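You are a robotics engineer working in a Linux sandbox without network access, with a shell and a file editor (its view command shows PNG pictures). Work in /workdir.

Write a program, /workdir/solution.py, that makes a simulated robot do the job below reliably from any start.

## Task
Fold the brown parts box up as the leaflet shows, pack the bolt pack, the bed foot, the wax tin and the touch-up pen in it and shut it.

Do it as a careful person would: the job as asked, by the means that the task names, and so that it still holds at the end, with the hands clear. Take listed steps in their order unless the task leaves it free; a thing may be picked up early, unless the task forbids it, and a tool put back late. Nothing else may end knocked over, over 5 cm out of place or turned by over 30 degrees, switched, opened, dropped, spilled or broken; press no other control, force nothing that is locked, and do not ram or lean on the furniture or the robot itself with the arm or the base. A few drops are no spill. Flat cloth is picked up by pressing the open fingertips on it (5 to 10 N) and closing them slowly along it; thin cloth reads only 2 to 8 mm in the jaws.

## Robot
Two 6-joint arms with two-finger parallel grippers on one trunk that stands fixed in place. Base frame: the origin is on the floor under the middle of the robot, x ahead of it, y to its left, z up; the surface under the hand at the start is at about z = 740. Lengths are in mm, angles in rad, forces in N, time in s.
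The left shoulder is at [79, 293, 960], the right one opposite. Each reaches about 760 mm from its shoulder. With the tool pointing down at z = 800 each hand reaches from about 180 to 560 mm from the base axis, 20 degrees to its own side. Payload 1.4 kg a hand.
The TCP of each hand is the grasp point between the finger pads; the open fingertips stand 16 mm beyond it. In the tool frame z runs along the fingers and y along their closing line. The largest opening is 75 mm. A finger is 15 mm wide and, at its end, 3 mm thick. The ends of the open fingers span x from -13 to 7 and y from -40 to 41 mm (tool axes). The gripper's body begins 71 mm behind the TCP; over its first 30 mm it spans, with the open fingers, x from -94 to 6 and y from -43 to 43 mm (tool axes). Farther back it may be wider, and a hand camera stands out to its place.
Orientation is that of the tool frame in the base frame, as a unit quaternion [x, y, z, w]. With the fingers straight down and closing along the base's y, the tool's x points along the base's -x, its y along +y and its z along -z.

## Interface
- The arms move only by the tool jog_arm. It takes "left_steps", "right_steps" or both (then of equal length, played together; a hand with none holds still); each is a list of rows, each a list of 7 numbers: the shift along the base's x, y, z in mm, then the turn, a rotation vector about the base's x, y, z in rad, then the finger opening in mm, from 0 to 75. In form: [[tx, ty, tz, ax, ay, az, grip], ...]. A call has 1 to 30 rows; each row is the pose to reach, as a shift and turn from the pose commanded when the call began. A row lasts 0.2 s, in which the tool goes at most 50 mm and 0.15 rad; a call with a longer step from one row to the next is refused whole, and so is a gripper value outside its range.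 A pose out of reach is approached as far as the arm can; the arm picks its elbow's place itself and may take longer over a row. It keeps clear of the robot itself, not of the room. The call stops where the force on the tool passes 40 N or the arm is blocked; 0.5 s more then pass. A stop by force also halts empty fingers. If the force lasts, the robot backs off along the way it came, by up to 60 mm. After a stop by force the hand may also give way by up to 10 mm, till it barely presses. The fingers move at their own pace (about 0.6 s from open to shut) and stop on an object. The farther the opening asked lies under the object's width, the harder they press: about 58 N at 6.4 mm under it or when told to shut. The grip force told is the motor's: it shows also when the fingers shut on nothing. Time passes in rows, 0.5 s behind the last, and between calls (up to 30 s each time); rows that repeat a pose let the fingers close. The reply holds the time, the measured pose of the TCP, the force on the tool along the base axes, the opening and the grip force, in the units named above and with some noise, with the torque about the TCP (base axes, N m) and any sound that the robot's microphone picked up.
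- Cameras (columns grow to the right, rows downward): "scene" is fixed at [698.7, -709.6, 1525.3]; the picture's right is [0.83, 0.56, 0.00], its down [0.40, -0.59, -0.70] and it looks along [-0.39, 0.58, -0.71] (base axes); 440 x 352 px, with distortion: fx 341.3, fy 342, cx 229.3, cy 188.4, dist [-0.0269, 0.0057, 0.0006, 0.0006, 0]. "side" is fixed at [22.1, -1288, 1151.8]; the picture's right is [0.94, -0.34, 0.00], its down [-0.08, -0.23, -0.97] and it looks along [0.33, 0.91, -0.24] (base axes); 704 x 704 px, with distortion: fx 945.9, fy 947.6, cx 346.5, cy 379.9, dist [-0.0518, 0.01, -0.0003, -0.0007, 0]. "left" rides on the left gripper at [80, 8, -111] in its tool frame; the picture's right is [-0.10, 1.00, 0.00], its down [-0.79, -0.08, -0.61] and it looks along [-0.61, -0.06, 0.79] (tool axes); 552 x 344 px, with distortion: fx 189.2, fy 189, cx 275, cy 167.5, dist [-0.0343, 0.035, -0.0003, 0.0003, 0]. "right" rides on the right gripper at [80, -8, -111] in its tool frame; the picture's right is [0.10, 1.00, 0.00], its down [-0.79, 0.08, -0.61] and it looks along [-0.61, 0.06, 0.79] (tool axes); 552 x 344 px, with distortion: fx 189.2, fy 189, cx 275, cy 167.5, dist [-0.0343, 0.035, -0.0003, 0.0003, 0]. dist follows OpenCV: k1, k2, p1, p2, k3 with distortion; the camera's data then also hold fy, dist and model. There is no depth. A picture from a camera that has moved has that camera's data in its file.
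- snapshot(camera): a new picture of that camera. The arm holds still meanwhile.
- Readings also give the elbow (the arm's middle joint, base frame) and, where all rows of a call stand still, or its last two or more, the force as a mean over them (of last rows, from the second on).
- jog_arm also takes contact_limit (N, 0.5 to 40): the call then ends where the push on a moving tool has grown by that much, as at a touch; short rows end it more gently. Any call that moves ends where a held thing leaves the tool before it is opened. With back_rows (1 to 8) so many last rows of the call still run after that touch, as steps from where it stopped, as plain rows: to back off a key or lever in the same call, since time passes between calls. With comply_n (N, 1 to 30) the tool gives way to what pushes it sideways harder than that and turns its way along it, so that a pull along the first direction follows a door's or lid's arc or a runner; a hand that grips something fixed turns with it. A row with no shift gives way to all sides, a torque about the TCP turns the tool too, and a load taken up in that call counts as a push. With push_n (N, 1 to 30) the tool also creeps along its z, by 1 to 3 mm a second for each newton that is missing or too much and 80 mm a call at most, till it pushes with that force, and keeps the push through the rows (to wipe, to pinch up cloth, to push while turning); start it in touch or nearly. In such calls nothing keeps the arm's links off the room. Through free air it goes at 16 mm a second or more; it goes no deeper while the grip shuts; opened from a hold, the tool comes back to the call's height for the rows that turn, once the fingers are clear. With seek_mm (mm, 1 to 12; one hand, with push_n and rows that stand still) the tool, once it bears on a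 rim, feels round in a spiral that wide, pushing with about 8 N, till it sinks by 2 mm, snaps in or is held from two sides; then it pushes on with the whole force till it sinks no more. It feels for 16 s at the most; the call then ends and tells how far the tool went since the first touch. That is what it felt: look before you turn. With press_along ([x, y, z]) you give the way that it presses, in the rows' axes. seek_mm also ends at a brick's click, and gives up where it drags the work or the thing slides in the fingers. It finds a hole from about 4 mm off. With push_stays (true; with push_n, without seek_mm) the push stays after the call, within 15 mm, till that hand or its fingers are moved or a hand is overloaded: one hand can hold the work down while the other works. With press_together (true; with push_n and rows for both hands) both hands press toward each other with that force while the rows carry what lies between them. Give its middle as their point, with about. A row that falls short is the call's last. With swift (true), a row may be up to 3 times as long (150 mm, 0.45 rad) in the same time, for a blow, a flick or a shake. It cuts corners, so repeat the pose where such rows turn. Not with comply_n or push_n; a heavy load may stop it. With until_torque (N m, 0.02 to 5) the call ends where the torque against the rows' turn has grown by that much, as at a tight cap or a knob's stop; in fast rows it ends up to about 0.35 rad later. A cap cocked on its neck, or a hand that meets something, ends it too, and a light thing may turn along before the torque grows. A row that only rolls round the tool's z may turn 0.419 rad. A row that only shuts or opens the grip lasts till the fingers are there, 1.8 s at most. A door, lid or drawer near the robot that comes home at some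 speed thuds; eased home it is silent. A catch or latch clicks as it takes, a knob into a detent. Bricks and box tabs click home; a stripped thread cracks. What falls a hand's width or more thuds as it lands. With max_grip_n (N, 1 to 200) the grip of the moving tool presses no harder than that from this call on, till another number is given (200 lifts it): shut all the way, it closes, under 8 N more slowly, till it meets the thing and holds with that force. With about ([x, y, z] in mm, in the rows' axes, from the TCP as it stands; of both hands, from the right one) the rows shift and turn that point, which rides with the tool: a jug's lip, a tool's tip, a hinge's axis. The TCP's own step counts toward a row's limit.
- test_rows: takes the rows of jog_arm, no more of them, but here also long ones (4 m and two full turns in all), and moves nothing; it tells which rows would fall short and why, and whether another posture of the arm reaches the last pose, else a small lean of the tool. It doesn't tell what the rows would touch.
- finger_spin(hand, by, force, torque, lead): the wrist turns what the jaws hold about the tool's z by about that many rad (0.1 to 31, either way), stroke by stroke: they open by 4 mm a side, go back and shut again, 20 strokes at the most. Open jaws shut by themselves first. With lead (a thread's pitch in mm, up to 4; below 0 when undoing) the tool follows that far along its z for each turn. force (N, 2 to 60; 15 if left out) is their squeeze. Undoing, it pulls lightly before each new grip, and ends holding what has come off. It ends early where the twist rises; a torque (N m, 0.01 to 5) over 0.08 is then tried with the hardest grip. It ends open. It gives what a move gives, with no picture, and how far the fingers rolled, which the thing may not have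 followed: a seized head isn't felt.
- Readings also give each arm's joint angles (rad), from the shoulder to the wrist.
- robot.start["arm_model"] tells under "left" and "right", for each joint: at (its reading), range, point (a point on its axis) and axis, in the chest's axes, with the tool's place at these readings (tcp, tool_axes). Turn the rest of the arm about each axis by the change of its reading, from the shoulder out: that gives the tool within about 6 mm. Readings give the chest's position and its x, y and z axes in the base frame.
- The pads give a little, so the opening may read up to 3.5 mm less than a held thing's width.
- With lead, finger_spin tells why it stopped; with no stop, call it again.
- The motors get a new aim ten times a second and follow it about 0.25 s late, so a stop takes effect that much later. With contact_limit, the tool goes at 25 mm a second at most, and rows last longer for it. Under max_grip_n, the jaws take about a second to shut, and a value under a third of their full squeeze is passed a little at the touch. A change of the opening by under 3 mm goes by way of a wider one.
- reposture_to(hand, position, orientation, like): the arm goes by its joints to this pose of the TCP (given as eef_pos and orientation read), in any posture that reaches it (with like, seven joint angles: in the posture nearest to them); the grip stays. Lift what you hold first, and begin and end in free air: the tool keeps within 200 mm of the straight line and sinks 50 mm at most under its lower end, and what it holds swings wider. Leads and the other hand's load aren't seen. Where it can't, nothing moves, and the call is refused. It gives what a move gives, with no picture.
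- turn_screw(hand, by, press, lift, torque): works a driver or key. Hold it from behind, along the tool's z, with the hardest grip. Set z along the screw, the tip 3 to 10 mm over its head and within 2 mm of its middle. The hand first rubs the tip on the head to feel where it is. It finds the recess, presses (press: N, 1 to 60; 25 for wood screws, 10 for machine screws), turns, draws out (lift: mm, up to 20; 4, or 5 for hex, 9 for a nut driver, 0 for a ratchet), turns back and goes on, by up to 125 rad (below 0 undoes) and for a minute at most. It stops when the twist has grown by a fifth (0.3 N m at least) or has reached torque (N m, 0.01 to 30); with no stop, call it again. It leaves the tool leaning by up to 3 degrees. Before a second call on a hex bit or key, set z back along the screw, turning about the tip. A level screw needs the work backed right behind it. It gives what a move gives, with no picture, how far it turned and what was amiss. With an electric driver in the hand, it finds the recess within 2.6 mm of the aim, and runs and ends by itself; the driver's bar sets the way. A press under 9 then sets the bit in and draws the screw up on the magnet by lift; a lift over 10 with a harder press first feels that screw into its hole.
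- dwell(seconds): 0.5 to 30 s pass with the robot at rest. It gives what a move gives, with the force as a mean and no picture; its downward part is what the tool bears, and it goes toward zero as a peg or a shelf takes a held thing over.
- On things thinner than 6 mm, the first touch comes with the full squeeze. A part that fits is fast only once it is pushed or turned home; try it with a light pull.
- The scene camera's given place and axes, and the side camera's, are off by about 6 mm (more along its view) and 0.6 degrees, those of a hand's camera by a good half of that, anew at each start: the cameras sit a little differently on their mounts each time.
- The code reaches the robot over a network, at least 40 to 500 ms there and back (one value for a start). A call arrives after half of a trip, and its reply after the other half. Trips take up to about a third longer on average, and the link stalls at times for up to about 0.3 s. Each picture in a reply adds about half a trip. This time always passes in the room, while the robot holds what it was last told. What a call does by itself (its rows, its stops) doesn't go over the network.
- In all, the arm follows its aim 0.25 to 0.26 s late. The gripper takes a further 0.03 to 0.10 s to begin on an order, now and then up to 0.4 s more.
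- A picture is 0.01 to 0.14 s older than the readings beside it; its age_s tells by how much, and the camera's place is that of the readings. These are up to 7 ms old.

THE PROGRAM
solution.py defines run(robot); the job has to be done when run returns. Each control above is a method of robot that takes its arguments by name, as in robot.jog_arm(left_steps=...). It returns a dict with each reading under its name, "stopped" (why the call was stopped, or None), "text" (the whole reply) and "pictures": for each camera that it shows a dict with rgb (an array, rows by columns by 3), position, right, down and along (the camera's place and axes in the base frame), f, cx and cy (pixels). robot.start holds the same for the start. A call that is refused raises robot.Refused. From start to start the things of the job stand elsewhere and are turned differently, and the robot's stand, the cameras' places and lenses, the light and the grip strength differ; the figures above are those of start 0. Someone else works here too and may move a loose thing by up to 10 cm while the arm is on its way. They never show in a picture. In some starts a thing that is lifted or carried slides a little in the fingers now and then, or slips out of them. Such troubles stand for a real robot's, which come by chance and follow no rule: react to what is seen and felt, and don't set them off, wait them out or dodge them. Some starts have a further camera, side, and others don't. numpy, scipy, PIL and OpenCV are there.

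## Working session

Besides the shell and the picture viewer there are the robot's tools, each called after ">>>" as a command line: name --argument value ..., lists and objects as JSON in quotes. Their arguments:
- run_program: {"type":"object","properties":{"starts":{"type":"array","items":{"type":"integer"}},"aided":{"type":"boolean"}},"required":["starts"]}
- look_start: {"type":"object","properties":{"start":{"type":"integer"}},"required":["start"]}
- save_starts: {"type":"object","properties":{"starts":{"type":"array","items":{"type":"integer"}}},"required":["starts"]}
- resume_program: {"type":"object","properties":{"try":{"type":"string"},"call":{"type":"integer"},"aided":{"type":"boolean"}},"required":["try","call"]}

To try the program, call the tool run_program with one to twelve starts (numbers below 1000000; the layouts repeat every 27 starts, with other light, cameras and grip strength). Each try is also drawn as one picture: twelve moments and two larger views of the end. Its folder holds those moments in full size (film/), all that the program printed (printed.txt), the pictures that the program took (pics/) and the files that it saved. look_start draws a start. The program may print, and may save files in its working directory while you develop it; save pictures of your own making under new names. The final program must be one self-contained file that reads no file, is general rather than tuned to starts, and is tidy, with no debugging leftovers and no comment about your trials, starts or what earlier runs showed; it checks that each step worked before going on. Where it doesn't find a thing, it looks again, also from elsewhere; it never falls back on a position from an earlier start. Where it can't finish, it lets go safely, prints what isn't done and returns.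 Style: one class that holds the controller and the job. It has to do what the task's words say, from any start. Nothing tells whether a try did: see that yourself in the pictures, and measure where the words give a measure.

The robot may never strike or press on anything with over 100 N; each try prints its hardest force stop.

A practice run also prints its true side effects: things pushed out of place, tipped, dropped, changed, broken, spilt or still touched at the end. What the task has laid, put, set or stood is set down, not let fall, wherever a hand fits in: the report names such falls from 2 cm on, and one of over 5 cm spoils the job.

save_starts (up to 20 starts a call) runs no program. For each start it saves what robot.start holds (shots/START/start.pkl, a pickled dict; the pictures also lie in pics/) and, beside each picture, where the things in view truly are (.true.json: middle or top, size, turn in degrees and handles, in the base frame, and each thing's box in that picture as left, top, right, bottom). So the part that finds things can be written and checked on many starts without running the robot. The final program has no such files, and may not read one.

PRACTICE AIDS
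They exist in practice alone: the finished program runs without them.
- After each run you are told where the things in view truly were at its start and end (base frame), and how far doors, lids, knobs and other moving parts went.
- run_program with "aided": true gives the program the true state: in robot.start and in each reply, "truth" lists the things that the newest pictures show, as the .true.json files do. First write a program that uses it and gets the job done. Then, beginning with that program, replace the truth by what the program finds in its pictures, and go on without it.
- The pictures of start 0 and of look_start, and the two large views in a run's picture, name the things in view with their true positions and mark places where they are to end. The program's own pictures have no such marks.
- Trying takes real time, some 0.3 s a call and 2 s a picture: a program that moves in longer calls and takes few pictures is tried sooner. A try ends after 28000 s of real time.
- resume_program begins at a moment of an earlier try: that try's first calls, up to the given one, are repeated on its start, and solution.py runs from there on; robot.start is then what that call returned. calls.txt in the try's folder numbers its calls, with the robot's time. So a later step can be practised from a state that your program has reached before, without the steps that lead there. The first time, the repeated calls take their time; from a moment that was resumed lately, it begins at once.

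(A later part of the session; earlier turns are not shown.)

```bash
cd /workdir && cat src/base.py src/core.py
```

```text
import os
os.environ["OMP_NUM_THREADS"] = os.environ["OPENBLAS_NUM_THREADS"] = "1"
import re
from contextlib import contextmanager, suppress
from copy import copy
from itertools import islice, product, takewhile

import numpy as np
import cv2
from scipy.spatial.transform import Rotation as Rot
from scipy.optimize import least_squares

HANDS = ("left", "right")
X, Y, Z = np.eye(3)
DOWN = np.diag([-1.0, 1.0, -1.0])
TABLE = 740.0
PRESS = 18.0  # N that pin the card to the table
SET = 0.59  # the share of a bend that a crease keeps
HOLD = 20.0  # s for which a crease is held bent so that it sets
CREASE, EAR = 340.0, 100.0  # N mm that bend a long crease, and that of an ear
TURNS = sorted(((a, b, c, np.linalg.norm([a, b, c / 3])) for a, b, c in
                product(range(-48, 49, 12), range(-48, 49, 12), range(-180, 180, 20))), key=lambda turn: turn[3])


def unit(v):
    v = np.asarray(v, float)
    return v / np.linalg.norm(v, axis=-1, keepdims=True)


def rotv(v):
    """Matrix of a rotation vector."""
    return cv2.Rodrigues(np.asarray(v, float))[0]


def rot(axis, degrees):
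    return rotv(np.asarray(axis, float) * np.radians(degrees))


def logr(R):
    return Rot.from_matrix(R).as_rotvec()


def frame(R=np.eye(3), p=(0, 0, 0)):
    T = np.eye(4)
    T[:3, :3], T[:3, 3] = R, p
    return T


def inv(T):
    return frame(T[:3, :3].T, -T[:3, :3].T @ T[:3, 3])


def apply(T, P):
    return np.asarray(P, float) @ T[:3, :3].T + T[:3, 3]


def about(point, axis, degrees):
    R = rot(axis, degrees)
    return frame(R, np.asarray(point, float) - R @ point)


def blend(A, B, s):
    return frame(rotv(s * logr(B[:3, :3] @ A[:3, :3].T)) @ A[:3, :3], (1 - s) * A[:3, 3] + s * B[:3, 3])


def wrap(a):
    return (a + np.pi) % (2 * np.pi) - np.pi


def sind(a):
    return np.sin(np.radians(a))


def cosd(a):
    return np.cos(np.radians(a))


def tool(z, x, at, point=(0, 0, 16)):
    """Tool pose with the fingers along z, the camera towards x and a point of the tool at a place."""
    z = unit(z)
    x = unit(np.asarray(x, float) - z * (z @ x))
    R = np.c_[x, np.cross(z, x), z]
    return frame(R, np.asarray(at, float) - R @ point)


def tip_at(R, place):
    return frame(R, place - 16 * R[:, 2])


def proper(T):
    """The same tool pose with right-handed axes; the gripper is its own mirror image."""
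    return T if np.linalg.det(T) > 0 else T * (1, -1, 1, 1)


def shifted(T, by):
    return frame(p=by) @ T


def skimming(T):
    """The pose to vet in place of one at the very end of a hand's reach, where it needs less room than elsewhere."""
    return shifted(T, (11 * Z - 9 * T[:3, 2] * (1, 1, 0)) * (T[2, 2] > -0.7))


def level(T):
    """Only that part of a move which slides along the table."""
    return frame(rotv(logr(T[:3, :3]) * Z), T[:3, 3] * (1, 1, 0))


def withdrawn(T, by):
    return shifted(T, -by * T[:3, 2])


def twisted(T, twist):
    """T shifted (mm) and turned (degrees) about its own origin, along the base's axes."""
    return frame(rotv(np.radians(twist[3:6])) @ T[:3, :3], T[:3, 3] + twist[:3])


def twist_to(A, B):
    return np.r_[B[:3, 3] - A[:3, 3], np.degrees(logr(B[:3, :3] @ A[:3, :3].T))]


def hand_balls(opening):
    """Spheres (x, y, z, radius) that fill the gripper and its camera, in the tool's frame."""
    finger = [(3, 2, 13, 3), (-5, 2, 13, 3), (2, 3, 3, 4), (-12, 3, 3, 4), (1, 4, -9, 5), (-11, 4, -9, 5),
              (-22, 4, -9, 5), (0, 6, -22, 7), (-16, 6, -22, 7), (-31, 6, -22, 7), (-3, 9, -37, 10),
              (-22, 9, -37, 10), (-42, 9, -37, 10), (-6, 13, -56, 14), (-32, 13, -56, 14),
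              (-58, 13, -56, 14), (-83, 13, -61, 14)]
    balls = [(x, s * (y + opening / 2), z, r) for s in (1, -1) for x, y, z, r in finger]
    balls += [(x, y, -76, 17) for x in (-8, -44, -80) for y in (-30, 0, 30)]
    balls += [(-44, 0, z, 31) for z in (-105, -135, -165, -190)]
    balls += [(-82, 0, -97, 18), (10, 0, -122, 10), (35, 0, -122, 10), (60, 0, -122, 12), (88, 0, -120, 25)]
    return np.array(balls, float)


class Arm:
    """Kinematics, springiness and bulk of one arm, in the base frame."""
    USED = [0, 1, 3, 4, 5, 6]
    LEVEL = np.array([0, 0, np.pi / 2, 0, np.pi / 2, 0])
    STIFF = np.array([80, 80, 80, 10, 10, 10]) * 1e3

    def __init__(self, model, chest):
        self.q0 = np.array(model["at"])[self.USED]
        self.range = np.array(model["range"])[self.USED]
        self.point = np.array(model["point"])[self.USED] + chest
        self.axis = unit(np.array(model["axis"])[self.USED])
        axes = Rot.from_matrix(np.array(model["tool_axes"]).T).as_matrix()
        self.tool0 = frame(axes, np.array(model["tcp"]) + chest)
        self.point, self.axis, self.tool0 = self.chain(self.LEVEL)
        self.q0 = self.LEVEL
        self.point[4, 2] = self.point[5, 2]

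    def chain(self, q):
        """Joint points, joint axes and the tool's pose at these joint angles."""
        R, t, points, axes = np.eye(3), np.zeros(3), [], []
        for p, a, d in zip(self.point, self.axis, q - self.q0):
            points.append(R @ p + t)
            axes.append(R @ a)
            R = R @ rotv(a * d)
            t = points[-1] - R @ p
        return np.array(points), np.array(axes), frame(R, t) @ self.tool0

    def jacobian(self, q, point):
        points, axes, _ = self.chain(q)
        return np.vstack([np.cross(axes, point - points).T, axes.T])

    def solve(self, T):
        """Joint angles for a pose, and the least room (rad) that they leave to the joints' ends."""
        P, A, T = self.point, self.axis, proper(T)
        w = apply(T @ inv(self.tool0), P[4]) - P[0]
        azimuth = np.arctan2(w[1], w[0])
        M = rotv(-azimuth * Z) @ T[:3, :3] @ self.tool0[:3, :3].T
        pitch, swing = np.arctan2(-M[2, 0], M[0, 0]), np.arcsin(np.clip(M[1, 0], -1, 1))
        roll = np.arctan2(-M[1, 2], M[1, 1])
        link = P[4, 0] - P[3, 0]
        out = np.hypot(w[0], w[1]) - link * np.cos(pitch) - (P[1, 0] - P[0, 0])
        up = w[2] + P[0, 2] - P[1, 2] + link * np.sin(pitch)
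        a, b, c = P[2, 2] - P[1, 2], np.linalg.norm(P[3] - P[2]), np.hypot(out, up)
        cosine = (c * c - a * a - b * b) / (2 * a * b)
        bend = np.arccos(np.clip(cosine, -1, 0.99))
        q2 = np.arctan2(out, up) - np.arctan2(b * np.sin(bend), a + b * np.cos(bend))
        q3 = bend + np.arctan2(P[3, 2] - P[2, 2], P[3, 0] - P[2, 0])
        q = np.array([azimuth * A[0, 2], q2, q3, wrap(pitch - q2 - q3 + np.pi / 2),
                      np.pi / 2 + swing * A[4, 2], roll * A[5, 0]])
        room = min(np.min(q - self.range[:, 0]), np.min(self.range[:, 1] - q), (a + b - c) / 100)
        return q, room

    def within_reach(self, T):
        """A pose drawn back as far as it has to be for the joints to stay off their ends."""
        q, room = self.solve(T)
        return T if room > 0.015 else self.chain(np.clip(q, *(self.range + (0.015, -0.015)).T))[2]

    def loaded(self, T, point, force, moment=(0, 0, 0)):
        """The pose to command so that the tool rests at T while a point of it pushes (N) and twists (N mm)."""
        q = self.solve(T)[0]
        J = self.jacobian(q, apply(T, point))
        return self.chain(q + J.T @ np.r_[force, moment] / self.STIFF)[2] @ inv(self.chain(q)[2]) @ T

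    def flaws(self, T):
        """The twist of the tool for one spread of each flaw: joint zeros, sag, the arm's seat, the tool's seat."""
        T = proper(T)
        q = self.solve(T)[0]
        P, A, _ = self.chain(q)
        J = self.jacobian(q, T[:3, 3]) * np.repeat([np.pi / 180, 1], 3)[:, None]
        sag = [np.cross(A[j], (P[j + 1:5] - P[j]).sum(0))[2] / 1000 for j in (1, 2, 3)]
        seat = np.kron(np.diag([1.5, 0.3]), T[:3, :3])
        return np.c_[J * (1.2, 1.2, 1.2, 2.5, 2.5, 2.5), J[:, 1:4] * sag, 4 * np.eye(6, 3), seat]

    def balls(self, T, opening):
        """Spheres (x, y, z, radius) that fill the arm and its hand at a pose."""
        P, A, _ = self.chain(self.solve(T)[0])
        hand = hand_balls(opening)
        links = [[*(P[1] + s * (P[2] - P[1])), 42] for s in np.linspace(0.6, 1, 3)]
        links += [[*(P[2] + s * (P[3] - P[2])), 42] for s in np.linspace(0.15, 1, 7)]
        links += [[*(P[4] + 66 * A[4] * self.axis[4, 2]), 47]]
        return np.vstack([np.c_[apply(T, hand[:, :3]), hand[:, 3]], links])


def winding_way(first, last, clear):
    """Grow trees of clear moves from two postures; if they meet, yield the postures of a way between the two."""
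    chance, trees = np.random.default_rng(0), [[[first]], [[last]]]

    def grow(tree, target, steps):
        branch = tree[np.argmin(np.linalg.norm([(way[-1] - target) * (2, 2, 2, 1, 1, 0.5) for way in tree], axis=1))]
        for q in np.linspace(branch[-1], target, int(abs(target - branch[-1]).max() / 0.17) + 2)[1:steps + 1]:
            if not clear(branch[-1], q):
                break
            branch = branch + [q]
            tree.append(branch)
        return branch
    for turn in range(2500):
        target = first + chance.random() * (last - first) + chance.normal(size=6) * (0.5, 0.5, 0.5, 0.7, 0.7, 1)
        own = grow(trees[turn % 2], target, 3)
        met = grow(trees[1 - turn % 2], own[-1], 99)
        if np.allclose(own[-1], met[-1]):
            ahead, stops = (own + met[-2::-1])[::-1 if turn % 2 else 1], []
            while len(ahead) > 1:
                ahead = ahead[next((k for k in range(len(ahead) - 1, 1, -1) if clear(ahead[0], ahead[k])), 1):]
                stops.append(ahead[0])
            yield stops[:-1]


def gap(a, b):
    """Clearance between two sets of spheres."""
    return np.min(np.linalg.norm(a[:, None, :3] - b[None, :, :3], axis=2) - a[:, None, 3] - b[None, :, 3])


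def lowest(balls):
    """How high the lowest of some spheres is over the table."""
    return np.min(balls[:, 2] - balls[:, 3]) - TABLE


def other_hand(h):
    return HANDS[h == "left"]


class Failed(Exception):
    """A step did not work."""


class Cramped(Failed):
    """The hands have no room for a step."""


class Unfinished(Exception):
    """A step did not work however often it was tried."""


class Job:
    """The controller and the job."""
    FLAWS = {"left": slice(0, 18), "right": slice(18, 36), "scene": slice(36, 42), "side": slice(42, 48)}

    def __init__(self, robot):
        self.robot, self.reply = robot, robot.start
        self.arm = {h: Arm(robot.start["arm_model"][h], np.array([0, 0, 960.0])) for h in HANDS}
        self.aim = {h: self.read(h) for h in HANDS}
        self.grip = dict.fromkeys(HANDS, 75.0)
        self.fixed = [camera for camera in ("scene", "side") if camera in robot.start["pictures"]]
        self.flaws, self.flaws_known = np.zeros(48), np.eye(48)
        self.mount, self.trim, self.adrift = {}, {}, set()
        for h in HANDS:
            view = View(robot.start["pictures"][h])
            self.mount[h] = camera_mount(view, inv(self.read(h)) @ view.pose, self.opening(h))
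        self.box, self.angles = None, dict.fromkeys(PANELS, 0.0)
        self.leaflet, self.edge, self.wall = None, 0, np.inf
        self.items, self.packed, self.carried, self.white = {}, [], {}, {}
        self.seen, self.poses, self.locked = dict(self.angles), {}, False
        self.clicks = self.attempt = 0

    # Readings

    def note(self, reply):
        self.reply = reply
        self.clicks += reply["text"].count("click")

    def wait(self, seconds):
        self.note(self.robot.dwell(seconds=seconds))

    def read(self, h):
        return frame(Rot.from_quat(self.reply[h + "_orientation"]).as_matrix(), self.reply[h + "_eef_pos"])

    def opening(self, h):
        return self.reply[h + "_opening"]

    def corrected(self, h, T, sign=1):
        """The true pose that goes with a reading, or with sign -1 the reading that goes with a true pose."""
        return twisted(proper(T), sign * (self.arm[h].flaws(T) @ self.flaws[self.FLAWS[h]] + self.trim.get(h, 0)))

    def at(self, h):
        return self.corrected(h, self.read(h))

    def maps(self, box=None, **angles):
        return fold(self.box if box is None else box, {**self.angles, **angles})

    @contextmanager
    def supposing(self, box, **angles):
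        """Plan for a while as if the box lay otherwise."""
        before = self.box, self.angles
        self.box, self.angles = box, {**self.angles, **angles}
        try:
            yield
        finally:
            self.box, self.angles = before

    # Seeing

    def look(self, *cameras):
        views = []
        for camera in cameras:
            view = View(self.robot.snapshot(camera=camera)["pictures"][camera])
            view.camera, view.white = camera, self.white.get(camera)
            if camera in HANDS:
                view.tool = self.read(camera)
                view.flaws = self.arm[camera].flaws(view.tool)
            else:
                view.tool = view.pose
                view.flaws = np.kron(np.eye(2), view.pose[:3, :3]) * (5, 5, 10, 0.5, 0.5, 0.5)
            view.pose = self.camera_pose(view, self.flaws)
            for h in HANDS:
                if h == camera:
                    view.hide_fingers(self.mount[h], self.opening(h))
                else:
                    view.hide_balls(self.arm[h].balls(self.at(h), self.opening(h)))
            views.append(view)
        return views

    def camera_pose(self, view, flaws, play=0):
        pose = twisted(view.tool, view.flaws @ flaws[self.FLAWS[view.camera]] + play)
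        return pose @ self.mount.get(view.camera, np.eye(4))

    def fit(self, views, shift=8, turn=3, lift=0, learn=False, **loose):
        """Fit the box to pictures; the arguments tell how far its place and each crease's angle may be off.

        Gives the share of the edge points in sight that were found.
        """
        names, box, angles = list(loose), self.box, dict(self.angles)
        spread = np.r_[shift, shift, lift + 0.3, lift / 3 + 0.1, lift / 2 + 0.1, turn, list(loose.values())]
        start, stops = [angles[name] for name in names], [STOPS.get(name, 150) for name in names]
        own = 48 + len(spread)
        play = [np.repeat([0.8, 0.15], 3) * (1 if view.camera in HANDS else 0.1) for view in views]
        prior = np.eye(own + 6 * len(views))
        prior[:48, :48] = self.flaws_known
        x = np.zeros(len(prior))

        def state(x):
            step = x[48:own] * spread
            return twisted(box, step[:6]), {**angles, **dict(zip(names, np.minimum(start + step[6:], stops)))}

        def camera(x, i):
            return self.camera_pose(views[i], self.flaws + x[:48], x[own + 6 * i:own + 6 * i + 6] * play[i])
        steps = 0.01 * np.eye(len(x))
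        rim = placed(fold(*state(x)), RIM_PANEL, RIM)
        doubt = np.sqrt(sum((((placed(fold(*state(steps[k])), RIM_PANEL, RIM) - rim) * 100) ** 2).sum(1)
                            for k in range(48, own)) + (100 if learn else 9))
        for share in (2, 1.5, 1.1, 0.8, 0.5, 0.3, 0.2, 0.1, 0.1):
            maps = fold(*state(x))
            varied = {k: fold(*state(x + steps[k])) for k in range(48, own)}
            rows, misses, weights, scales = [], [], [], []
            for i, view in enumerate(views):
                pose = camera(x, i)
                index, flat, found, normals, weight = card_edges(view, pose, maps, np.maximum(share * doubt, 3))
                points = placed(maps, RIM_PANEL[index], flat)
                pixels = view.project(points, pose)
                J = np.zeros((len(index), len(x)))
                for k, other in varied.items():
                    J[:, k] = ((view.project(placed(other, RIM_PANEL[index], flat), pose) - pixels) * normals).sum(1)
                for k in [*range(48)[self.FLAWS[view.camera]], *range(own + 6 * i, own + 6 * i + 6)]:
                    J[:, k] = ((view.project(points, camera(x + steps[k], i)) - pixels) * normals).sum(1)
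                pixel = np.linalg.norm(points - pose[:3, 3], axis=1) / view.focal[0]
                noise = np.hypot(0.7, 0.6 / pixel)
                rows.append(100 * J / noise[:, None])
                misses.append(((found - pixels) * normals).sum(1) / noise)
                scales.append(np.maximum(share * doubt[index] / pixel / noise / 5, 0.8))
                weights.append(np.maximum(weight, 0))
            J, miss, weight, scale = map(np.concatenate, (rows, misses, weights, scales))
            step = np.zeros(len(x))
            for widen in (4, 2, 1, 1, 1):
                trust = weight ** 2 / (1 + ((miss - J @ step) / (widen * scale)) ** 2) ** 2 / scale
                known = prior + J.T @ (trust[:, None] * J)
                step = np.linalg.solve(known, J.T @ (trust * miss) - prior @ x)
            x += step
        self.box, self.angles = state(x)
        for i, view in enumerate(views):
            view.pose = camera(x, i)
        if learn:
            self.flaws, self.flaws_known = self.flaws + x[:48], np.linalg.inv(np.linalg.inv(known)[:48, :48])
        return np.sum((weight > 0) & (abs(miss - J @ step) < 2)) / (len(miss) + 5)

    # Moving

    def move(self, paths, grip=None, speed=20, spin=0.1, hold=0, squeeze=200):
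        """Lead each hand through its list of true poses, all lists in step."""
        paths = {h: [self.corrected(h, T, -1) for T in np.reshape(paths.get(h, []), (-1, 4, 4))] or [self.aim[h]]
                 for h in HANDS}
        grips = {h: np.atleast_1d((grip or {}).get(h, self.grip[h])) for h in paths}

        def leg(start, goal):
            ways = [np.linalg.norm(twist_to(start[h], goal[h][0]).reshape(2, 3), axis=1) for h in HANDS]
            count = int(np.max(np.array(ways) / (speed, np.degrees(spin)))) + 1
            return [{h: (self.arm[h].within_reach(blend(start[h], T, (i + 1) / count)), opening)
                     for h, (T, opening) in goal.items()} for i in range(count)]
        rows, last = [], self.aim
        for k in range(max(map(len, paths.values()))):
            goal = {h: path[min(k, len(path) - 1)] for h, path in paths.items()}
            self.grip.update({h: float(grips[h][min(k, len(grips[h]) - 1)]) for h in paths})
            rows += leg(last, {h: (goal[h], self.grip[h]) for h in HANDS})
            last = goal
        rows += rows[-1:] * hold
        while rows:
            batch = rows[:30]
            steps = {h + "_steps": [self.row(h, *row[h]) for row in batch] for h in paths}
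            try:
                self.note(self.robot.jog_arm(**steps, max_grip_n=squeeze))
            except self.robot.Refused as refusal:
                raise Failed(f"a move was refused: {refusal}") from refusal
            stopped, cut_short = self.reply["stopped"], re.search(r"row (\d+)", self.reply["text"])
            played = int(cut_short[1]) if cut_short else len(batch)
            self.aim = {h: self.read(h) if stopped else batch[:played][-1][h][0] for h in HANDS}
            if stopped or cut_short:
                self.adrift.update(HANDS)
            if stopped and "left the tool" not in self.reply["text"]:
                raise Failed("a hand met something")
            if stopped and self.carried:
                raise Failed("an item slipped from the fingers")
            rows = rows[max(played - bool(stopped), 1):]
            rows = rows and leg(self.aim, rows[0]) + rows[1:]

    def anchor(self, h):
        """Tell a hand its pose outright; a move that is cut short leaves its command not quite known."""
        T = self.aim[h]
        with suppress(self.robot.Refused):
            self.note(self.robot.reposture_to(hand=h, position=T[:3, 3].tolist(), like=self.reply[h + "_joint angles"],
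                                              orientation=Rot.from_matrix(T[:3, :3]).as_quat().tolist()))
            self.adrift.discard(h)

    def row(self, h, T, grip):
        twist = twist_to(self.aim[h], T)
        return [*map(float, twist[:3]), *map(float, np.radians(twist[3:])), grip]

    def fingers(self, h, opening):
        self.move({h: []}, {h: opening})
        return self.opening(h)

    def settle(self, h, goal, within=1.5, tries=3):
        """Work the friction's lag out of a hand that is in free air."""
        for _ in range(tries):
            miss = twist_to(self.at(h), proper(goal))
            if np.linalg.norm(miss[:3]) < within or np.linalg.norm(miss[:3]) > 15:
                break
            self.move({h: twisted(self.corrected(h, self.aim[h]), 0.8 * miss)}, speed=3)

    def enter(self, h, goal, last):
        """Go to a pose along the fingers, and work the lag out before the last stretch."""
        self.move({h: withdrawn(goal, last)}, speed=12)
        self.settle(h, withdrawn(goal, last), 2.5)
        self.move({h: shifted(self.corrected(h, self.aim[h]), last * goal[:3, 2])}, speed=10)

    def leaflet_gap(self, balls):
        beyond = abs(apply(inv(self.leaflet), balls[:, :3]) - (0, 149, -50)) - (210, 149, 50)
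        return np.min(box_distance(beyond) - balls[:, 3]) - 18

    def clearance(self, balls, but=None):
        """How much farther than they need to be some spheres are from all that must not be touched."""
        rooms = [stand_gap(balls) - 8, self.wall - 35 - np.max(balls[:, 1] + balls[:, 3])]
        if self.leaflet is not None:
            rooms.append(self.leaflet_gap(balls))
        low = balls[balls[:, 2] - balls[:, 3] < TABLE + 50]
        if len(low):
            rooms += [gap(low, item_balls(name, T)) for name, T in self.items.items() if name != but]
        return min(rooms)

    def box_clearance(self, box):
        return self.clearance(np.c_[placed(self.maps(box), RIM_PANEL, RIM), np.zeros(len(RIM))])

    def room(self, h, T, opening, maps, other):
        """How much more clearance than it needs a hand's arm has at a pose, with what it carries."""
        reach = self.arm[h].solve(T)[1]
        if reach < 0.05:
            return 300 * (reach - 0.05)
        balls = self.arm[h].balls(T, opening)
        if h in self.carried:
            balls = np.vstack([balls, item_balls(self.carried[h][0], T @ self.carried[h][1])])
        rooms = [self.clearance(balls) - 5, lowest(balls) - 10, gap(balls, other) - 30]
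        if maps:
            near = balls[balls[:, 2] - balls[:, 3] < placed(maps, RIM_PANEL, RIM)[:, 2].max() + 30]
            rooms += [panel_gap(near, maps[name], name).min() - 14 for name in PANELS if len(near)]
        return min(rooms)

    def travel(self, h, goal, opening=None, maps=None):
        """Take a hand through free air to a pose, by a way that is clear of everything known."""
        arm, o = self.arm[h], other_hand(h)
        self.trim.pop(h, None)
        opening = self.grip[h] if opening is None else opening
        other = np.vstack([self.arm[o].balls(T, self.opening(o)) for T in (self.at(o), self.aim[o])])
        maps, wide = maps or (None if self.box is None else self.maps()), max(opening, self.opening(h))
        ends = [self.corrected(h, self.aim[h]), proper(goal)]
        (first, _), (last, reach) = (arm.solve(T) for T in ends)
        if reach < 0.005:
            raise Cramped(f"the {h} hand cannot reach far enough")
        slack = [min(0, self.room(h, T, wide, maps, other)) - 1 for T in ends]

        def poses(stops):
            return [arm.chain(a + (b - a) * s)[2] for a, b in zip(stops, stops[1:])
                    for s in np.linspace(0, 1, int(abs(b - a).max() / 0.06) + 2)[1:]]

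        def clear(path):
            for T in path[len(path) // 2::4] + path:
                allowed = min([0] + [s for s, end in zip(slack, ends) if np.linalg.norm(twist_to(T, end)) < 35])
                if self.room(h, T, wide, maps, other) < allowed:
                    return False
            return True

        def ways():
            yield []
            chance = np.random.default_rng(0)
            for size in np.linspace(30, 260, 400):
                vias, swing = [], chance.choice([0, 0, 0.5, 1])
                for share in sorted(chance.choice([0, 0.3, 0.5, 0.7, 1], chance.integers(1, 4), replace=False)):
                    T = arm.chain(first + share * (last - first) - swing * size / 300 * np.eye(6)[1])[2]
                    wander = chance.normal(size=6) * size * (0.4, 0.4, 0.3, 0.1, 0.1, 0.1) * (1 - swing / 2)
                    vias.append(arm.solve(twisted(shifted(T, (1 - swing) * size * (0.6 * Z - 0.3 * T[:3, 2])), wander)))
                if all(reach > 0.05 for _, reach in vias):
                    yield [q for q, _ in vias]
            yield from winding_way(first, last, lambda a, b: clear(poses([a, b])))
        for vias in ways():
            path = poses([first, *vias, last])
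            if clear(path):
                self.move({h: path[:-1] + [goal]}, {h: opening}, speed=30 if self.carried else 45, spin=0.14)
                if h in self.adrift:
                    self.anchor(h)
                if np.linalg.norm(twist_to(self.at(h), ends[1])) > 30:
                    raise Failed(f"the {h} hand fell short")
                return
        raise Cramped(f"the {h} hand found no clear way")
```

```bash
cd /workdir && cat src/s4_pack.py src/s5_main.py src/dev.py
```

```text
    # The things to pack

    def grasps(self, name, start, goals):
        """The best hand and grasp (in the item's frame) to take an item to one of some poses, and that pose."""
        maps, options = self.maps(), []

        def margin(h, T, spread):
            opening = min(BREADTH[name] + spread, 75)
            tips = self.arm[h].balls(T, opening)
            least = min(self.margin(h, pose, opening, maps, -Z / 2) for pose in (skimming(T), self.hover(T)))
            return min(least, 12, 12 + self.clearance(tips[tips[:, 3] <= 5], name) * 3)

        def reaches(h, T):
            return self.arm[h].solve(skimming(T))[1] > 0.07
        for turn, lean, tilt in product(range(0, 360, SYMMETRY[name]), (0, -10, -20, -28, 10), (0, 10, -10)):
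            grasp = tool((sind(lean), sind(tilt), -cosd(lean)), X, (10 + abs(tilt) * BREADTH[name] / 150) * Z, (-2, 0, 9))
            options.append((abs(lean) / 5 + abs(tilt) / 2, frame(rot(Z, turn)) @ grasp))
        skews = range(-40, 41, 8) if name == FOOT else (0, 8, -8)
        for turn, skew, lean, short in product(range(0, 360, SYMMETRY[name]), skews, (36, 43, 50, 55), (0, 0.6, 1)):
            grasp = tool((-sind(lean), 0, -cosd(lean)), -Z, (short * SLACK[name] - 2, 0, lean / 3.7))
            options.append((lean / 5 + abs(skew) / 3 + 5 * short, frame(rot(Z, turn + skew)) @ grasp))
        best = (-np.inf,)
        for (cost, grasp), h in product(sorted(options, key=lambda option: option[0]), HANDS):
            taking = margin(h, start @ grasp, 22) if 12 - cost > best[0] and reaches(h, start @ grasp) else -1
            for goal in goals:
                if taking >= 0 and taking - cost > best[0] and reaches(h, goal @ grasp):
                    least = min(taking, margin(h, goal @ grasp, 8))
                    if least >= 0 and least - cost > best[0]:
                        best = least - cost, h, grasp, goal
        return best[1:]

    def hover(self, T):
        """The pose from which a hand sets out for a grasp."""
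        return shifted(withdrawn(T, 75 if self.near_box(T) else 45), np.interp(T[2, 2], (-0.86, -0.6), (0, 70)) * Z)

    def close_look(self, name, h):
        """Look at an item from just above it. Gives how it lies now, as a move from where it was thought to be."""
        before = self.items[name]
        if not self.sight(name, self.look(h)):
            raise Failed(f"the {name} is no longer where it was")
        turned = [self.items[name] @ frame(rot(Z, turn)) for turn in range(0, 360, 1 if name == TIN else SYMMETRY[name])]
        self.items[name] = min(turned, key=lambda T: abs(twist_to(before, T)[5]))
        change = twist_to(before, self.items[name])
        self.pr('close',name,fmt(change[[0,1,5]]),self.terr(name))
        if np.linalg.norm(change) > 35:
            raise Failed(f"the {name} has moved")

    def carry(self, name, h, grasp, goal):
        """Pick an item up and set it down at a pose."""
        def above(T):
            return self.hover(T @ grasp)

        def set_down(T):
            self.travel(h, above(T))
            self.enter(h, shifted(T @ grasp, 8 * Z), 20)
            self.move({h: shifted(self.corrected(h, self.aim[h]), -9 * Z)}, speed=4)
            self.items[name], held = T, self.opening(h) > BREADTH[name] - 12
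            del self.carried[h]
            self.fingers(h, BREADTH[name] + 8)
            self.move({h: withdrawn(self.corrected(h, self.aim[h]), 25)}, speed=8)
            self.move({h: above(T)})
            if not held:
                raise Failed(f"the {name} slipped from the fingers")
        self.approach(h, above(self.items[name]), 75, [above(goal)])
        self.close_look(name, h)
        start = self.items[name]
        self.move({h: above(start)}, {h: min(BREADTH[name] + 22, 75)})
        self.enter(h, start @ grasp, 26 / -grasp[2, 2])
        self.settle(h, start @ grasp, 2, 2)
        self.move({h: []}, {h: 0}, hold=1)
        self.dbg('grasp',h)
        if not -12 < self.opening(h) - BREADTH[name] < 6:
            raise Failed(f"the fingers missed the {name}")
        self.carried[h] = name, inv(grasp)
        del self.items[name]
        try:
            self.move({h: above(start)}, speed=12)
            set_down(goal)
        except Failed:
            if h in self.carried and self.opening(h) > BREADTH[name] - 12:
                set_down(start)
            raise
        finally:
            self.carried.pop(h, None)

    def draw_near(self, name):
        """Lay the fingers over the far edge of an item that cannot be grasped, at its nearer end, and rake it round."""
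        item, maps, oblong = self.items[name], self.maps(), SYMMETRY[name] == 180
        h = HANDS[int(item[1, 3] < 0)]
        outward = unit((item[:3, 3] - self.arm[h].point[0]) * (1, 1, 0))

        def stroke(pitch, turn, roll):
            heading, T = rot(Z, turn) @ outward, self.items[name]
            size, across = SHAPES[name].max(0), heading @ T[:3, :2]
            end = np.array([-np.sign(across[0]) * (size[0] - 12) * oblong, 0])
            edge = np.min((size[:2] - end * np.sign(across)) / (abs(across) + 1e-6)) if oblong else size[0]
            R = tool(heading * cosd(pitch) - Z * sind(pitch), -Z, Z)[:3, :3]
            return tip_at(R @ rot(Z, roll), apply(T, (*end, size[2])) + edge * heading + R @ (-7, 0, 12)), -(15 + pitch) * heading

        def has_room(style):
            T, way = stroke(*style)
            balls = item_balls(name, shifted(item, way))
            return (all(self.workable(h, shifted(pose, by), 0, maps, 0 * Z)
                        for pose in (skimming(T), self.hover(T)) for by in (0, way))
                    and self.clearance(balls, name) > 0 and box_gap(balls, maps) > 5)
        style = next(filter(has_room, product(range(60, 21, -1), (0, 25, -25), (0, 45, -45, 58, -58))), None)
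        if style is None:
            raise Failed(f"the {name} is out of reach")
        self.pr('draw',name,style,0)
        self.approach(h, self.hover(stroke(*style)[0]), 60)
        self.close_look(name, h)
        T, way = stroke(*style)
        self.move({h: shifted(T, 18 * Z)}, {h: 0}, speed=8)
        self.settle(h, shifted(T, 18 * Z), 3, 2)
        self.move({h: [self.arm[h].loaded(shifted(T, s * way), (0, 0, 16), s * unit(way) - 1.5 * Z) for s in (0, 1)]}, speed=4)
        self.dbg('drawn',h)
        self.items[name] = shifted(self.items[name], way / 2)
        self.move({h: [shifted(self.at(h), 25 * Z), self.hover(shifted(T, way))]}, {h: [0, 60]}, speed=12)

    def blank_gap(self, name, T):
        """How much farther than it needs to be an item is from where the blank will be slid to and worked on."""
        poses, balls = list(self.poses.values()), item_balls(name, T)
        swept = [(blend(a, b, s), 14) for a, b in zip([self.box, *poses], poses) for s in (0.2, 0.4, 0.6, 0.8)]
        return min(panel_gap(balls, box, panel).min() - need for box, need in swept + [(box, 32) for box in poses]
                   for panel in PANELS)

    def free_places(self, name):
        """The poses on the table in which an item is out of everything's way, the handiest first."""
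        spots = table_grid(30).reshape(-1, 3)
        spots = spots[(spots[:, 0] > self.edge + 65) & (spots[:, 1] > self.wall - 1220)]
        reach = np.linalg.norm(abs(spots[:, :2]) - self.arm["left"].point[0, :2], axis=1)
        cost = np.linalg.norm(spots - self.items[name][:3, 3], axis=1) + 2 * np.maximum(reach - 450, 0)
        for spot in spots[[i for i in np.argsort(cost) if 200 < reach[i] < 580]]:
            ball = np.array([[*spot, 35]])
            if self.clearance(ball, name) > 25 and all(panel_gap(ball, self.box, panel) > 15 for panel in PANELS):
                turned = (frame(rot(Z, turn), spot) for turn in range(0, 360, 45))
                yield from (T for T in turned if self.blank_gap(name, T) > 8 and self.clearance(item_balls(name, T), name) > 25)

    def take_to(self, name, goals):
        """Move an item to one of some poses. If need be, it is first drawn nearer or laid down another way round."""
        for _ in range(6):
            self.find_item(name)
            start = self.items[name]
            self.pr('item',name,fmt(self.items[name][:2,3]),self.terr(name))
            if plan := self.grasps(name, start, goals):
                return self.carry(name, *plan)
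            stops = islice((T for T in islice(self.free_places(name), 400) if self.grasps(name, T, goals)), 30)
            if plan := self.grasps(name, start, [start]) and self.grasps(name, start, list(stops)):
                self.carry(name, *plan)
            else:
                self.draw_near(name)
        raise Failed(f"the {name} cannot be grasped")

    def is_inside(self, name):
        corners = apply(inv(self.box) @ self.items[name], SHAPES[name])
        return (abs(corners[:, :2] - (0, 4)) < (83, 86)).all()

    def pack(self, name):
        """Set an item down at its place in the tray, and see that it lies there."""
        self.observe()
        self.find_item(name)
        if not self.is_inside(name):
            x, y, turn = LAYOUT[name]
            place = proper(self.box @ frame(rot(Z, turn), (x, y, 3)))
            self.take_to(name, [place @ frame(rot(Z, turn)) for turn in range(0, 360, SYMMETRY[name])])
            self.move({}, dict.fromkeys(HANDS, 75))
            self.find_item(name)
        self.pr('packed',name,fmt(apply(inv(self.box),self.items[name][:3,3])),self.terr(name))
        if self.is_inside(name):
            self.packed.append(name)

    def put_aside(self, name):
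        self.find_item(name)
        if self.blank_gap(name, self.items[name]) <= 0:
            self.take_to(name, list(islice(self.free_places(name), 64)))
            self.find_item(name)

    def clear_table(self):
        """Put aside the items that lie where the blank will be slid to and worked on."""
        for name in SHAPES:
            self.achieve(f"finding the {name}", lambda: name in self.items, Job.find_item, name)
        for name in SHAPES:
            self.achieve(f"putting the {name} aside",
                         lambda: name in self.items and self.blank_gap(name, self.items[name]) > 0, Job.put_aside, name)

    # The job

    def draw_back(self, h):
        """Ease off, open the fingers a little and draw a hand back from whatever it touches."""
        for _ in range(2):
            T, opening = self.at(h), self.opening(h)
            balls = self.arm[h].balls(T, opening)
            if lowest(balls) > 32 and (self.box is None or box_gap(balls, self.maps()) > 14):
                return
            with suppress(Failed):
                self.move({h: T}, {h: min(opening + 20, 75) * (opening > 1)}, hold=1)
                self.move({h: [withdrawn(T, 35), shifted(withdrawn(T, 55), 15 * Z)]}, speed=12)

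    def let_go(self):
        for h in sorted(HANDS, key=lambda h: self.opening(h) < 1):
            self.draw_back(h)

    def achieve(self, what, done, step, *args, watch=None, tries=5):
        """Repeat a step until it has had its effect, looking at the watched creases after each go."""
        for attempt in range(tries):
            if done():
                return
            self.attempt = attempt
            self.mark(what)
            try:
                step(self, *args)
            except Failed as trouble:
                self.pr(f"{what}: {trouble}")
                self.let_go()
                self.observe(*watch or ())
                if isinstance(trouble, Cramped) and watch:
                    self.make_room(step, *args)
            else:
                if watch is not None:
                    self.observe(*watch)
        if not done():
            raise Unfinished(what)

    def make_room(self, step, *args):
        """Take the hands back, and slide the box to the nearest pose at which a rehearsal of a step goes through."""
        def works(box):
            with suppress(Failed):
                if box is self.box or box[0, 3] > self.edge + 50 and self.box_clearance(box) > 0:
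                    step(Rehearsal(self, box), *args)
                    return True
            return False
        self.rest_both()
        if works(self.box):
            return
        shifts = np.array(list(product((0, -25, 25, -50, 38), (0, -40, 40), [0], [0], [0], (0, -10, 10))))
        tight = []
        for shift in sorted(shifts, key=lambda shift: np.linalg.norm(shift * (1, 0.7, 0, 0, 0, 3))):
            if works(twisted(self.box, shift)):
                if works(twisted(self.box, 0.7 * shift)):
                    return self.move_box(twisted(self.box, shift), 9)
                tight.append(twisted(self.box, shift))
        if tight:
            self.move_box(tight[0], 6)

    def work_pose(self, x, y, turn, behind, inset, far_side=90):
        """The pose nearest to a liked one at which the blank is clear of the leaflet and the wall."""
        T = frame(rot(Z, turn), (max(x, self.edge + inset), y, TABLE))
        if self.front_hand == "left":
            T = np.diag([1, -1, 1, 1]) @ T
        else:
            T[1, 3] = min(y, self.wall - behind)
        rim = placed(fold(np.eye(4), {"side+": far_side}), RIM_PANEL, RIM)
        while self.leaflet_gap(np.c_[apply(T, rim), np.full(len(RIM), 8)]) < 0:
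            T[0, 3] -= 5
        return T

    def move_box(self, goal, within=16):
        """Slide the box to a pose, or as near to it as it will go."""
        def there():
            miss = twist_to(self.box, goal)
            return np.linalg.norm(miss[:2]) < within and abs(miss[5]) < 4.5
        with suppress(Unfinished):
            self.achieve("sliding the box", there, Job.slide, goal, watch=(), tries=6)

    def bend_to(self, what, names, enough, step, *args, tries=5):
        """Repeat a step until some creases together stay bent by enough."""
        self.achieve(what, lambda: sum(self.angles[name] for name in names) > enough, step, *args, tries=tries,
                     watch=LINKED.get(names[0], names))

    def turn_ears(self, goals, enough, h, spot):
        self.pin(other_hand(h), spot, press=14)
        for name, goal in goals.items():
            self.glance()
            if self.angles[name] < enough:
                self.turn_ear(name, h, goal)
        self.unpin(other_hand(h))

    def prepare(self):
        self.poses = {name: self.work_pose(*liked) for name, liked in WORK.items()}
        self.pr('edge',self.edge,'wall',self.wall,'leaflet',fmt(self.leaflet[:2,3]),[fmt(T[:2,3]) for T in self.poses.values()],[(n,self.terr(n)) for n in self.items])
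        self.clear_table()

    def fold_sides(self):
        for name in ("side+", "side-"):
            ear = HANDLES[name]
            for _ in range(5):
                if self.angles[name] < 25 and self.angles[ear] < 24:
                    self.move_box(self.poses[name], 16 if self.poses[name][0, 3] > 400 else 9)
                    self.bend_to(f"lifting the {ear}", [ear], 24, Job.pry, ear, tries=9)
                with suppress(Unfinished):
                    self.bend_to(f"folding the {name}", [name], 77, Job.bend, name, tries=2)
            self.bend_to(f"folding the {name}", [name], 77, Job.bend, name, tries=1)

    def fold_ears(self):
        self.move_box(self.poses["front"])
        for end, h, spot, goals, enough in (("front", self.front_hand, (-10, 260), (138, 138), 68),
                                            ("back", self.lid_hand, (0, -122), (160, 150), 77)):
            ears = {f"{end} ear{mark}": goal for mark, goal in zip("+-", goals)}
            self.achieve(f"turning the {end} ears in", lambda: all(self.angles[name] >= enough for name in ears),
                         Job.turn_ears, ears, enough, h, spot, watch=list(ears), tries=6)

    def fold_front(self):
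        h = self.front_hand
        self.move_box(self.poses["front"])
        self.bend_to("raising the front wall", ["front"], 18, Job.lift_front, h)
        self.bend_to("creasing the front wall's top", ["top", "inner"], 45, Job.crease_top, h)
        self.achieve("rolling the inner wall over",
                     lambda: self.clicks >= 2 or self.angles["top"] + self.angles["inner"] > 160,
                     Job.roll_over, h, watch=LINKED["top"], tries=7)
        self.locked = True
        self.angles.update(TRAY)
        self.achieve("locking the inner wall", lambda: self.clicks >= 2, Job.press_home, watch=(), tries=3)

    def fold_lid(self):
        self.move_box(self.poses["lid"])
        for name, enough, liked in (("wing+", 80, 85), ("wing-", 80, 85), ("flap", 78, 82)):
            self.bend_to(f"folding the {name}", [name], 60, Job.bend, name)
            with suppress(Unfinished):
                self.bend_to(f"sharpening the {name}", [name], liked, Job.sharpen, name, tries=2)
            self.bend_to(f"sharpening the {name}", [name], enough, Job.sharpen, name, tries=3)

    def fold_back(self):
        self.move_box(self.poses["back"])
        self.bend_to("raising the back wall", ["back"], 30, Job.raise_back)

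    def pack_all(self):
        for name in SHAPES:
            self.achieve(f"packing the {name}", lambda: name in self.packed, Job.pack, name, tries=8)

    def shut_lid(self):
        self.observe()
        self.bend_to("shutting the lid", ["back", "lid"], 174, Job.shut)

    def stages(self):
        return {"looking at the table": self.survey, "making room for the blank": self.prepare,
                "folding the sides up": self.fold_sides, "turning the ears in": self.fold_ears,
                "folding the front wall": self.fold_front, "folding the lid's wings and flap": self.fold_lid,
                "raising the back wall": self.fold_back, "packing": self.pack_all, "shutting the lid": self.shut_lid}

    def run(self):
        """Go through the stages in order; if one cannot be finished, let go and tell what is left."""
        left = self.stages()
        try:
            for name, stage in self.stages().items():
                stage()
                del left[name]
        except (Failed, Unfinished) as trouble:
            self.let_go()
            self.rest_both()
            print(f"Gave up ({trouble}). Not done: {', '.join(left)}.")


class Rehearsal(Job):
    """A copy of the job that moves nothing; it tells whether the hands would have room for a step."""

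    def __init__(self, job, box):
        self.__dict__.update({key: copy(value) for key, value in vars(job).items() if key != "robot"}, box=box)

    def read(self, h):
        return self.aim[h]

    def opening(self, h):
        return max(self.grip[h], 5)

    def move(self, paths, grip=None, **_):
        self.aim.update({h: self.corrected(h, T, -1) for h, path in paths.items() for T in np.reshape(path, (-1, 4, 4))})
        self.grip.update({h: np.ravel(opening)[-1] for h, opening in (grip or {}).items()})

    def glance(self, *_, **__):
        return 1

    wait = confirm = glance
    pr = dbg = glance


def run(robot):
    Job(robot).run()

import pickle, glob, time, traceback
np.set_printoptions(suppress=True,precision=1,linewidth=200,legacy='1.25')
NAMES={'front wall':'front','wall top':'top','inner wall':'inner','back wall':'back','lid':'lid','lid flap':'flap'}
for _w,_m in (('left','-'),('right','+')): NAMES.update({_w+' side':'side'+_m,_w+' front ear':'front ear'+_m,_w+' back ear':'back ear'+_m,_w+' lid wing':'wing'+_m})
def ab(n): return n.replace('front ear','fe').replace('back ear','be').replace('side','s').replace('wing','w')
def fmt(v,d=0): return ','.join(f'{round(x,d)+0.:.{d}f}' for x in np.ravel(v))
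class Spy:
    def __init__(s,robot):
        s.r=robot; s.start=robot.start; s.Refused=robot.Refused; s.n=0; s.log=open('log.pkl','wb'); s.truth={}; s.age={}; s.f=open('log.txt','w'); s.note(robot.start); s.moved=0; s.bad=0
    def pr(s,*a): print(*a,file=s.f); s.f.flush()
    def note(s,r):
        for t in r.get('truth') or []: s.truth[t['name']]=t; s.age[t['name']]=s.n
    def __getattr__(s,name):
        def call(**kw):
            r=getattr(s.r,name)(**kw); s.n+=1; s.note(r)
            if name!='snapshot':
                s.moved=s.n
                extra=[l for l in r['text'].split('\n') if not l.startswith(('left_','right_','chest','time_s','left joints','right joints','stops so far'))]
                if extra: s.pr('  !!',s.n,[x.replace('hand out of reach, approached as far as the arm can','OOR')[:130] for x in extra])
            pickle.dump(dict(n=s.n,name=name,kw=kw,r={k:v for k,v in r.items() if k!='pictures'}),s.log); s.log.flush()
            return r
        return call
class Dev(Job):
    def pr(s,*a): s.robot.pr(*a)
    def tparts(s):
        flip=s.box is not None and np.linalg.det(s.box)<0; o={}
        for n,t in s.robot.truth.items():
            if n[16:] in NAMES and s.robot.age[n]>=s.robot.moved:
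                k=NAMES[n[16:]]; o[k.translate(str.maketrans('+-','-+')) if flip else k]=t
        return o
    def tang(s): return {k:t['now'] for k,t in s.tparts().items()}
    def tbox(s):
        b=s.robot.truth['brown parts box']; P=s.tparts(); flip=s.box is not None and np.linalg.det(s.box)<0
        a=[(0,0,1.5)];w=[b['centre']]
        for k,t in P.items():
            if PANELS[k][0]=='base':
                u=np.cross(PANELS[k][2],Z)*(-1 if flip else 1)
                for d in (-60,60): a.append(PANELS[k][1]+d*u); w.append(np.array(t['pivot'])+d*np.array(t['axis']))
        S=np.diag([-1. if flip else 1,1,1])
        if len(a)<3: return frame(rot(Z,b['yaw'])@S,[*b['centre'][:2],740])
        a=np.array(a)@S;w=np.array(w);R=Rot.align_vectors(w-w.mean(0),a-a.mean(0))[0].as_matrix()
        return frame(R@S,w.mean(0)-R@a.mean(0))
    def st(s,tag,h=None,pt=(0,0,16)):
        o=f'{s.robot.n} {tag}'
        if h: o+=f' {h[0]} tip {fmt(apply(inv(s.box)@s.at(h),pt))} g {s.opening(h)}/{s.reply[h+"_grip_force"]:.0f}'
        if s.robot.truth:
            o+=f' | dB {fmt(twist_to(s.box,s.tbox())[[0,1,2,5]])} '+' '.join(f'{ab(k)}={v:.0f}' for k,v in sorted(s.tang().items()) if abs(v-s.shown.get(k,0))>1.4 and not s.shown.update({k:v}))
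        s.pr(o)
    shown={}; adrift=set()
    def look(s,*cams):
        V=[]
        for c in cams: V+=super().look(c); V[-1].n=s.robot.n
        return V
    def snap(s,*cams):
        for v in s.look(*cams): s.draw(v,False)
    def draw(s,v,model=True):
        im=v.rgb.astype(np.uint8).copy()
        if model:
            maps=s.maps(); i,flat,found,n,w=card_edges(v,v.pose,maps,np.full(len(RIM),3.))
            for u,ww in zip(v.project(placed(maps,RIM_PANEL[i],flat)),w): cv2.circle(im,tuple(u.round().astype(int).tolist()),1 if v.camera in HANDS else 0,(0,255,0) if ww>.7 else (0,0,255) if ww>0 else (255,0,0),-1)
        if v.camera not in HANDS and s.box is not None:
            c=v.project(apply(s.box,[0,40,30])); k=np.linalg.norm(v.pose[:3,3]-s.box[:3,3])/v.focal[0]/1.0
            im=cv2.warpAffine(im,np.array([[k,0,276-k*c[0]],[0,k,172-k*c[1]]]),(552,344),flags=cv2.INTER_CUBIC)
        cv2.imwrite(f'ov_{v.n:04d}.jpg',cv2.putText(im,f'{v.n} {v.camera}',(5,20),0,.6,(255,0,0),2)[...,::-1],[1,93])
    def dbg(s,tag,c):
        if VERBOSE is True or any(tag.startswith(v) for v in VERBOSE): s.snap(c); s.st(tag,c if c in HANDS else None)
    def terr(s,name):
        t=s.robot.truth.get(name)
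        if not t or name not in s.items: return ''
        T=s.items[name]; return f"err {fmt(np.array(t['centre'][:2])-T[:2,3])},{(np.degrees(np.arctan2(T[1,0],T[0,0]))-t['yaw']+45)%90-45:.0f} z{t['centre'][2]:.0f}"
    def keep(s,kind,views,**kw):
        pickle.dump(dict(state=s.state(),views=[{**{k:x for k,x in v.__dict__.items() if k not in('log','traits','rgb')},'hidden':np.packbits(v.hidden>0)} for v in views],tang=s.tang(),tbox=s.tbox() if s.robot.truth else None,**kw),open(f'{kind}_{s.robot.n:04d}.pkl','wb'))
    def update(s,views,names=(),lift=0):
        s.keep('obs',views,names=names,lift=lift); b0=s.box; t=time.time()
        r=super().update(views,names,lift); T=s.tang()
        o=f'{s.robot.n} obs {r:.2f} box {fmt(s.box[:2,3])},{np.degrees(np.arctan2(s.box[1,0],s.box[0,0])):.0f} mv {fmt(twist_to(b0,s.box)[range(6) if lift else [0,1,5]])}'
        if s.robot.truth: o+=f' err {fmt(twist_to(s.box,s.tbox())[[0,1,2,5]])}'
        s.pr(o,*[f'{ab(k)}={s.angles[k]:.0f}'+(f'({T[k]:.0f})' if k in T else '') for k in PANELS if k in names or abs(T.get(k,s.angles[k])-s.angles[k])>6])
        for v in views: s.draw(v)
        if CHEAT and s.robot.truth: s.cheat(); return 1
        return r
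    def state(s): return {k:v for k,v in s.__dict__.items() if k not in('robot','arm')}
    def mark(s,tag=''):
        pickle.dump(s.state(),open(f'mark_{s.robot.moved}.pkl','wb')); tag and s.pr(f'== {tag} #{s.attempt} M{s.robot.moved} t={s.reply["time_s"]:.0f} real={time.time()-T0:.0f} cpu={time.process_time():.0f}')
    def cheat(s):
        s.box=s.tbox(); s.angles.update(s.tang())
T0=time.time(); VERBOSE=(); CHEAT=False; STOP=99
cv2.setNumThreads(1)
def main(j):
    for j.stage in range(getattr(j,'stage',0),min(STOP,len(j.stages()))):
        j.mark(); list(j.stages().values())[j.stage]()
    j.stage+=1; j.mark('END')
def run(robot):
    spy=Spy(robot)
    if 'RESUME' in globals():
        j=Dev.__new__(Dev); j.__dict__.update(pickle.load(open('/workdir/runs/%03d_start%d'%tuple(map(int,RESUME[0].split('.')))+f'/mark_{RESUME[1]}.pkl','rb'))); j.robot=spy; j.arm={h:Arm(j.model[h],np.array([0,0,960.])) for h in HANDS}; spy.n=spy.moved=RESUME[1]; spy.note(robot.start); j.__dict__.setdefault('seen',dict(j.angles)); j.adrift=set(HANDS); j.__dict__.setdefault('locked',j.clicks>1); j.locked and j.angles.update(TRAY); j.poses={n:j.work_pose(*l) for n,l in WORK.items()}; j.stage=globals().get('STAGE',j.stage)
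    else: j=Dev(spy); j.model=robot.start['arm_model']
    try: main(j)
    except (Failed,Unfinished) as e: spy.pr('GAVE UP',repr(e))
    except Exception: spy.pr('\n'.join(l[:150] for l in traceback.format_exc().split('\n') if l.strip(' ~^'))[-600:])
```

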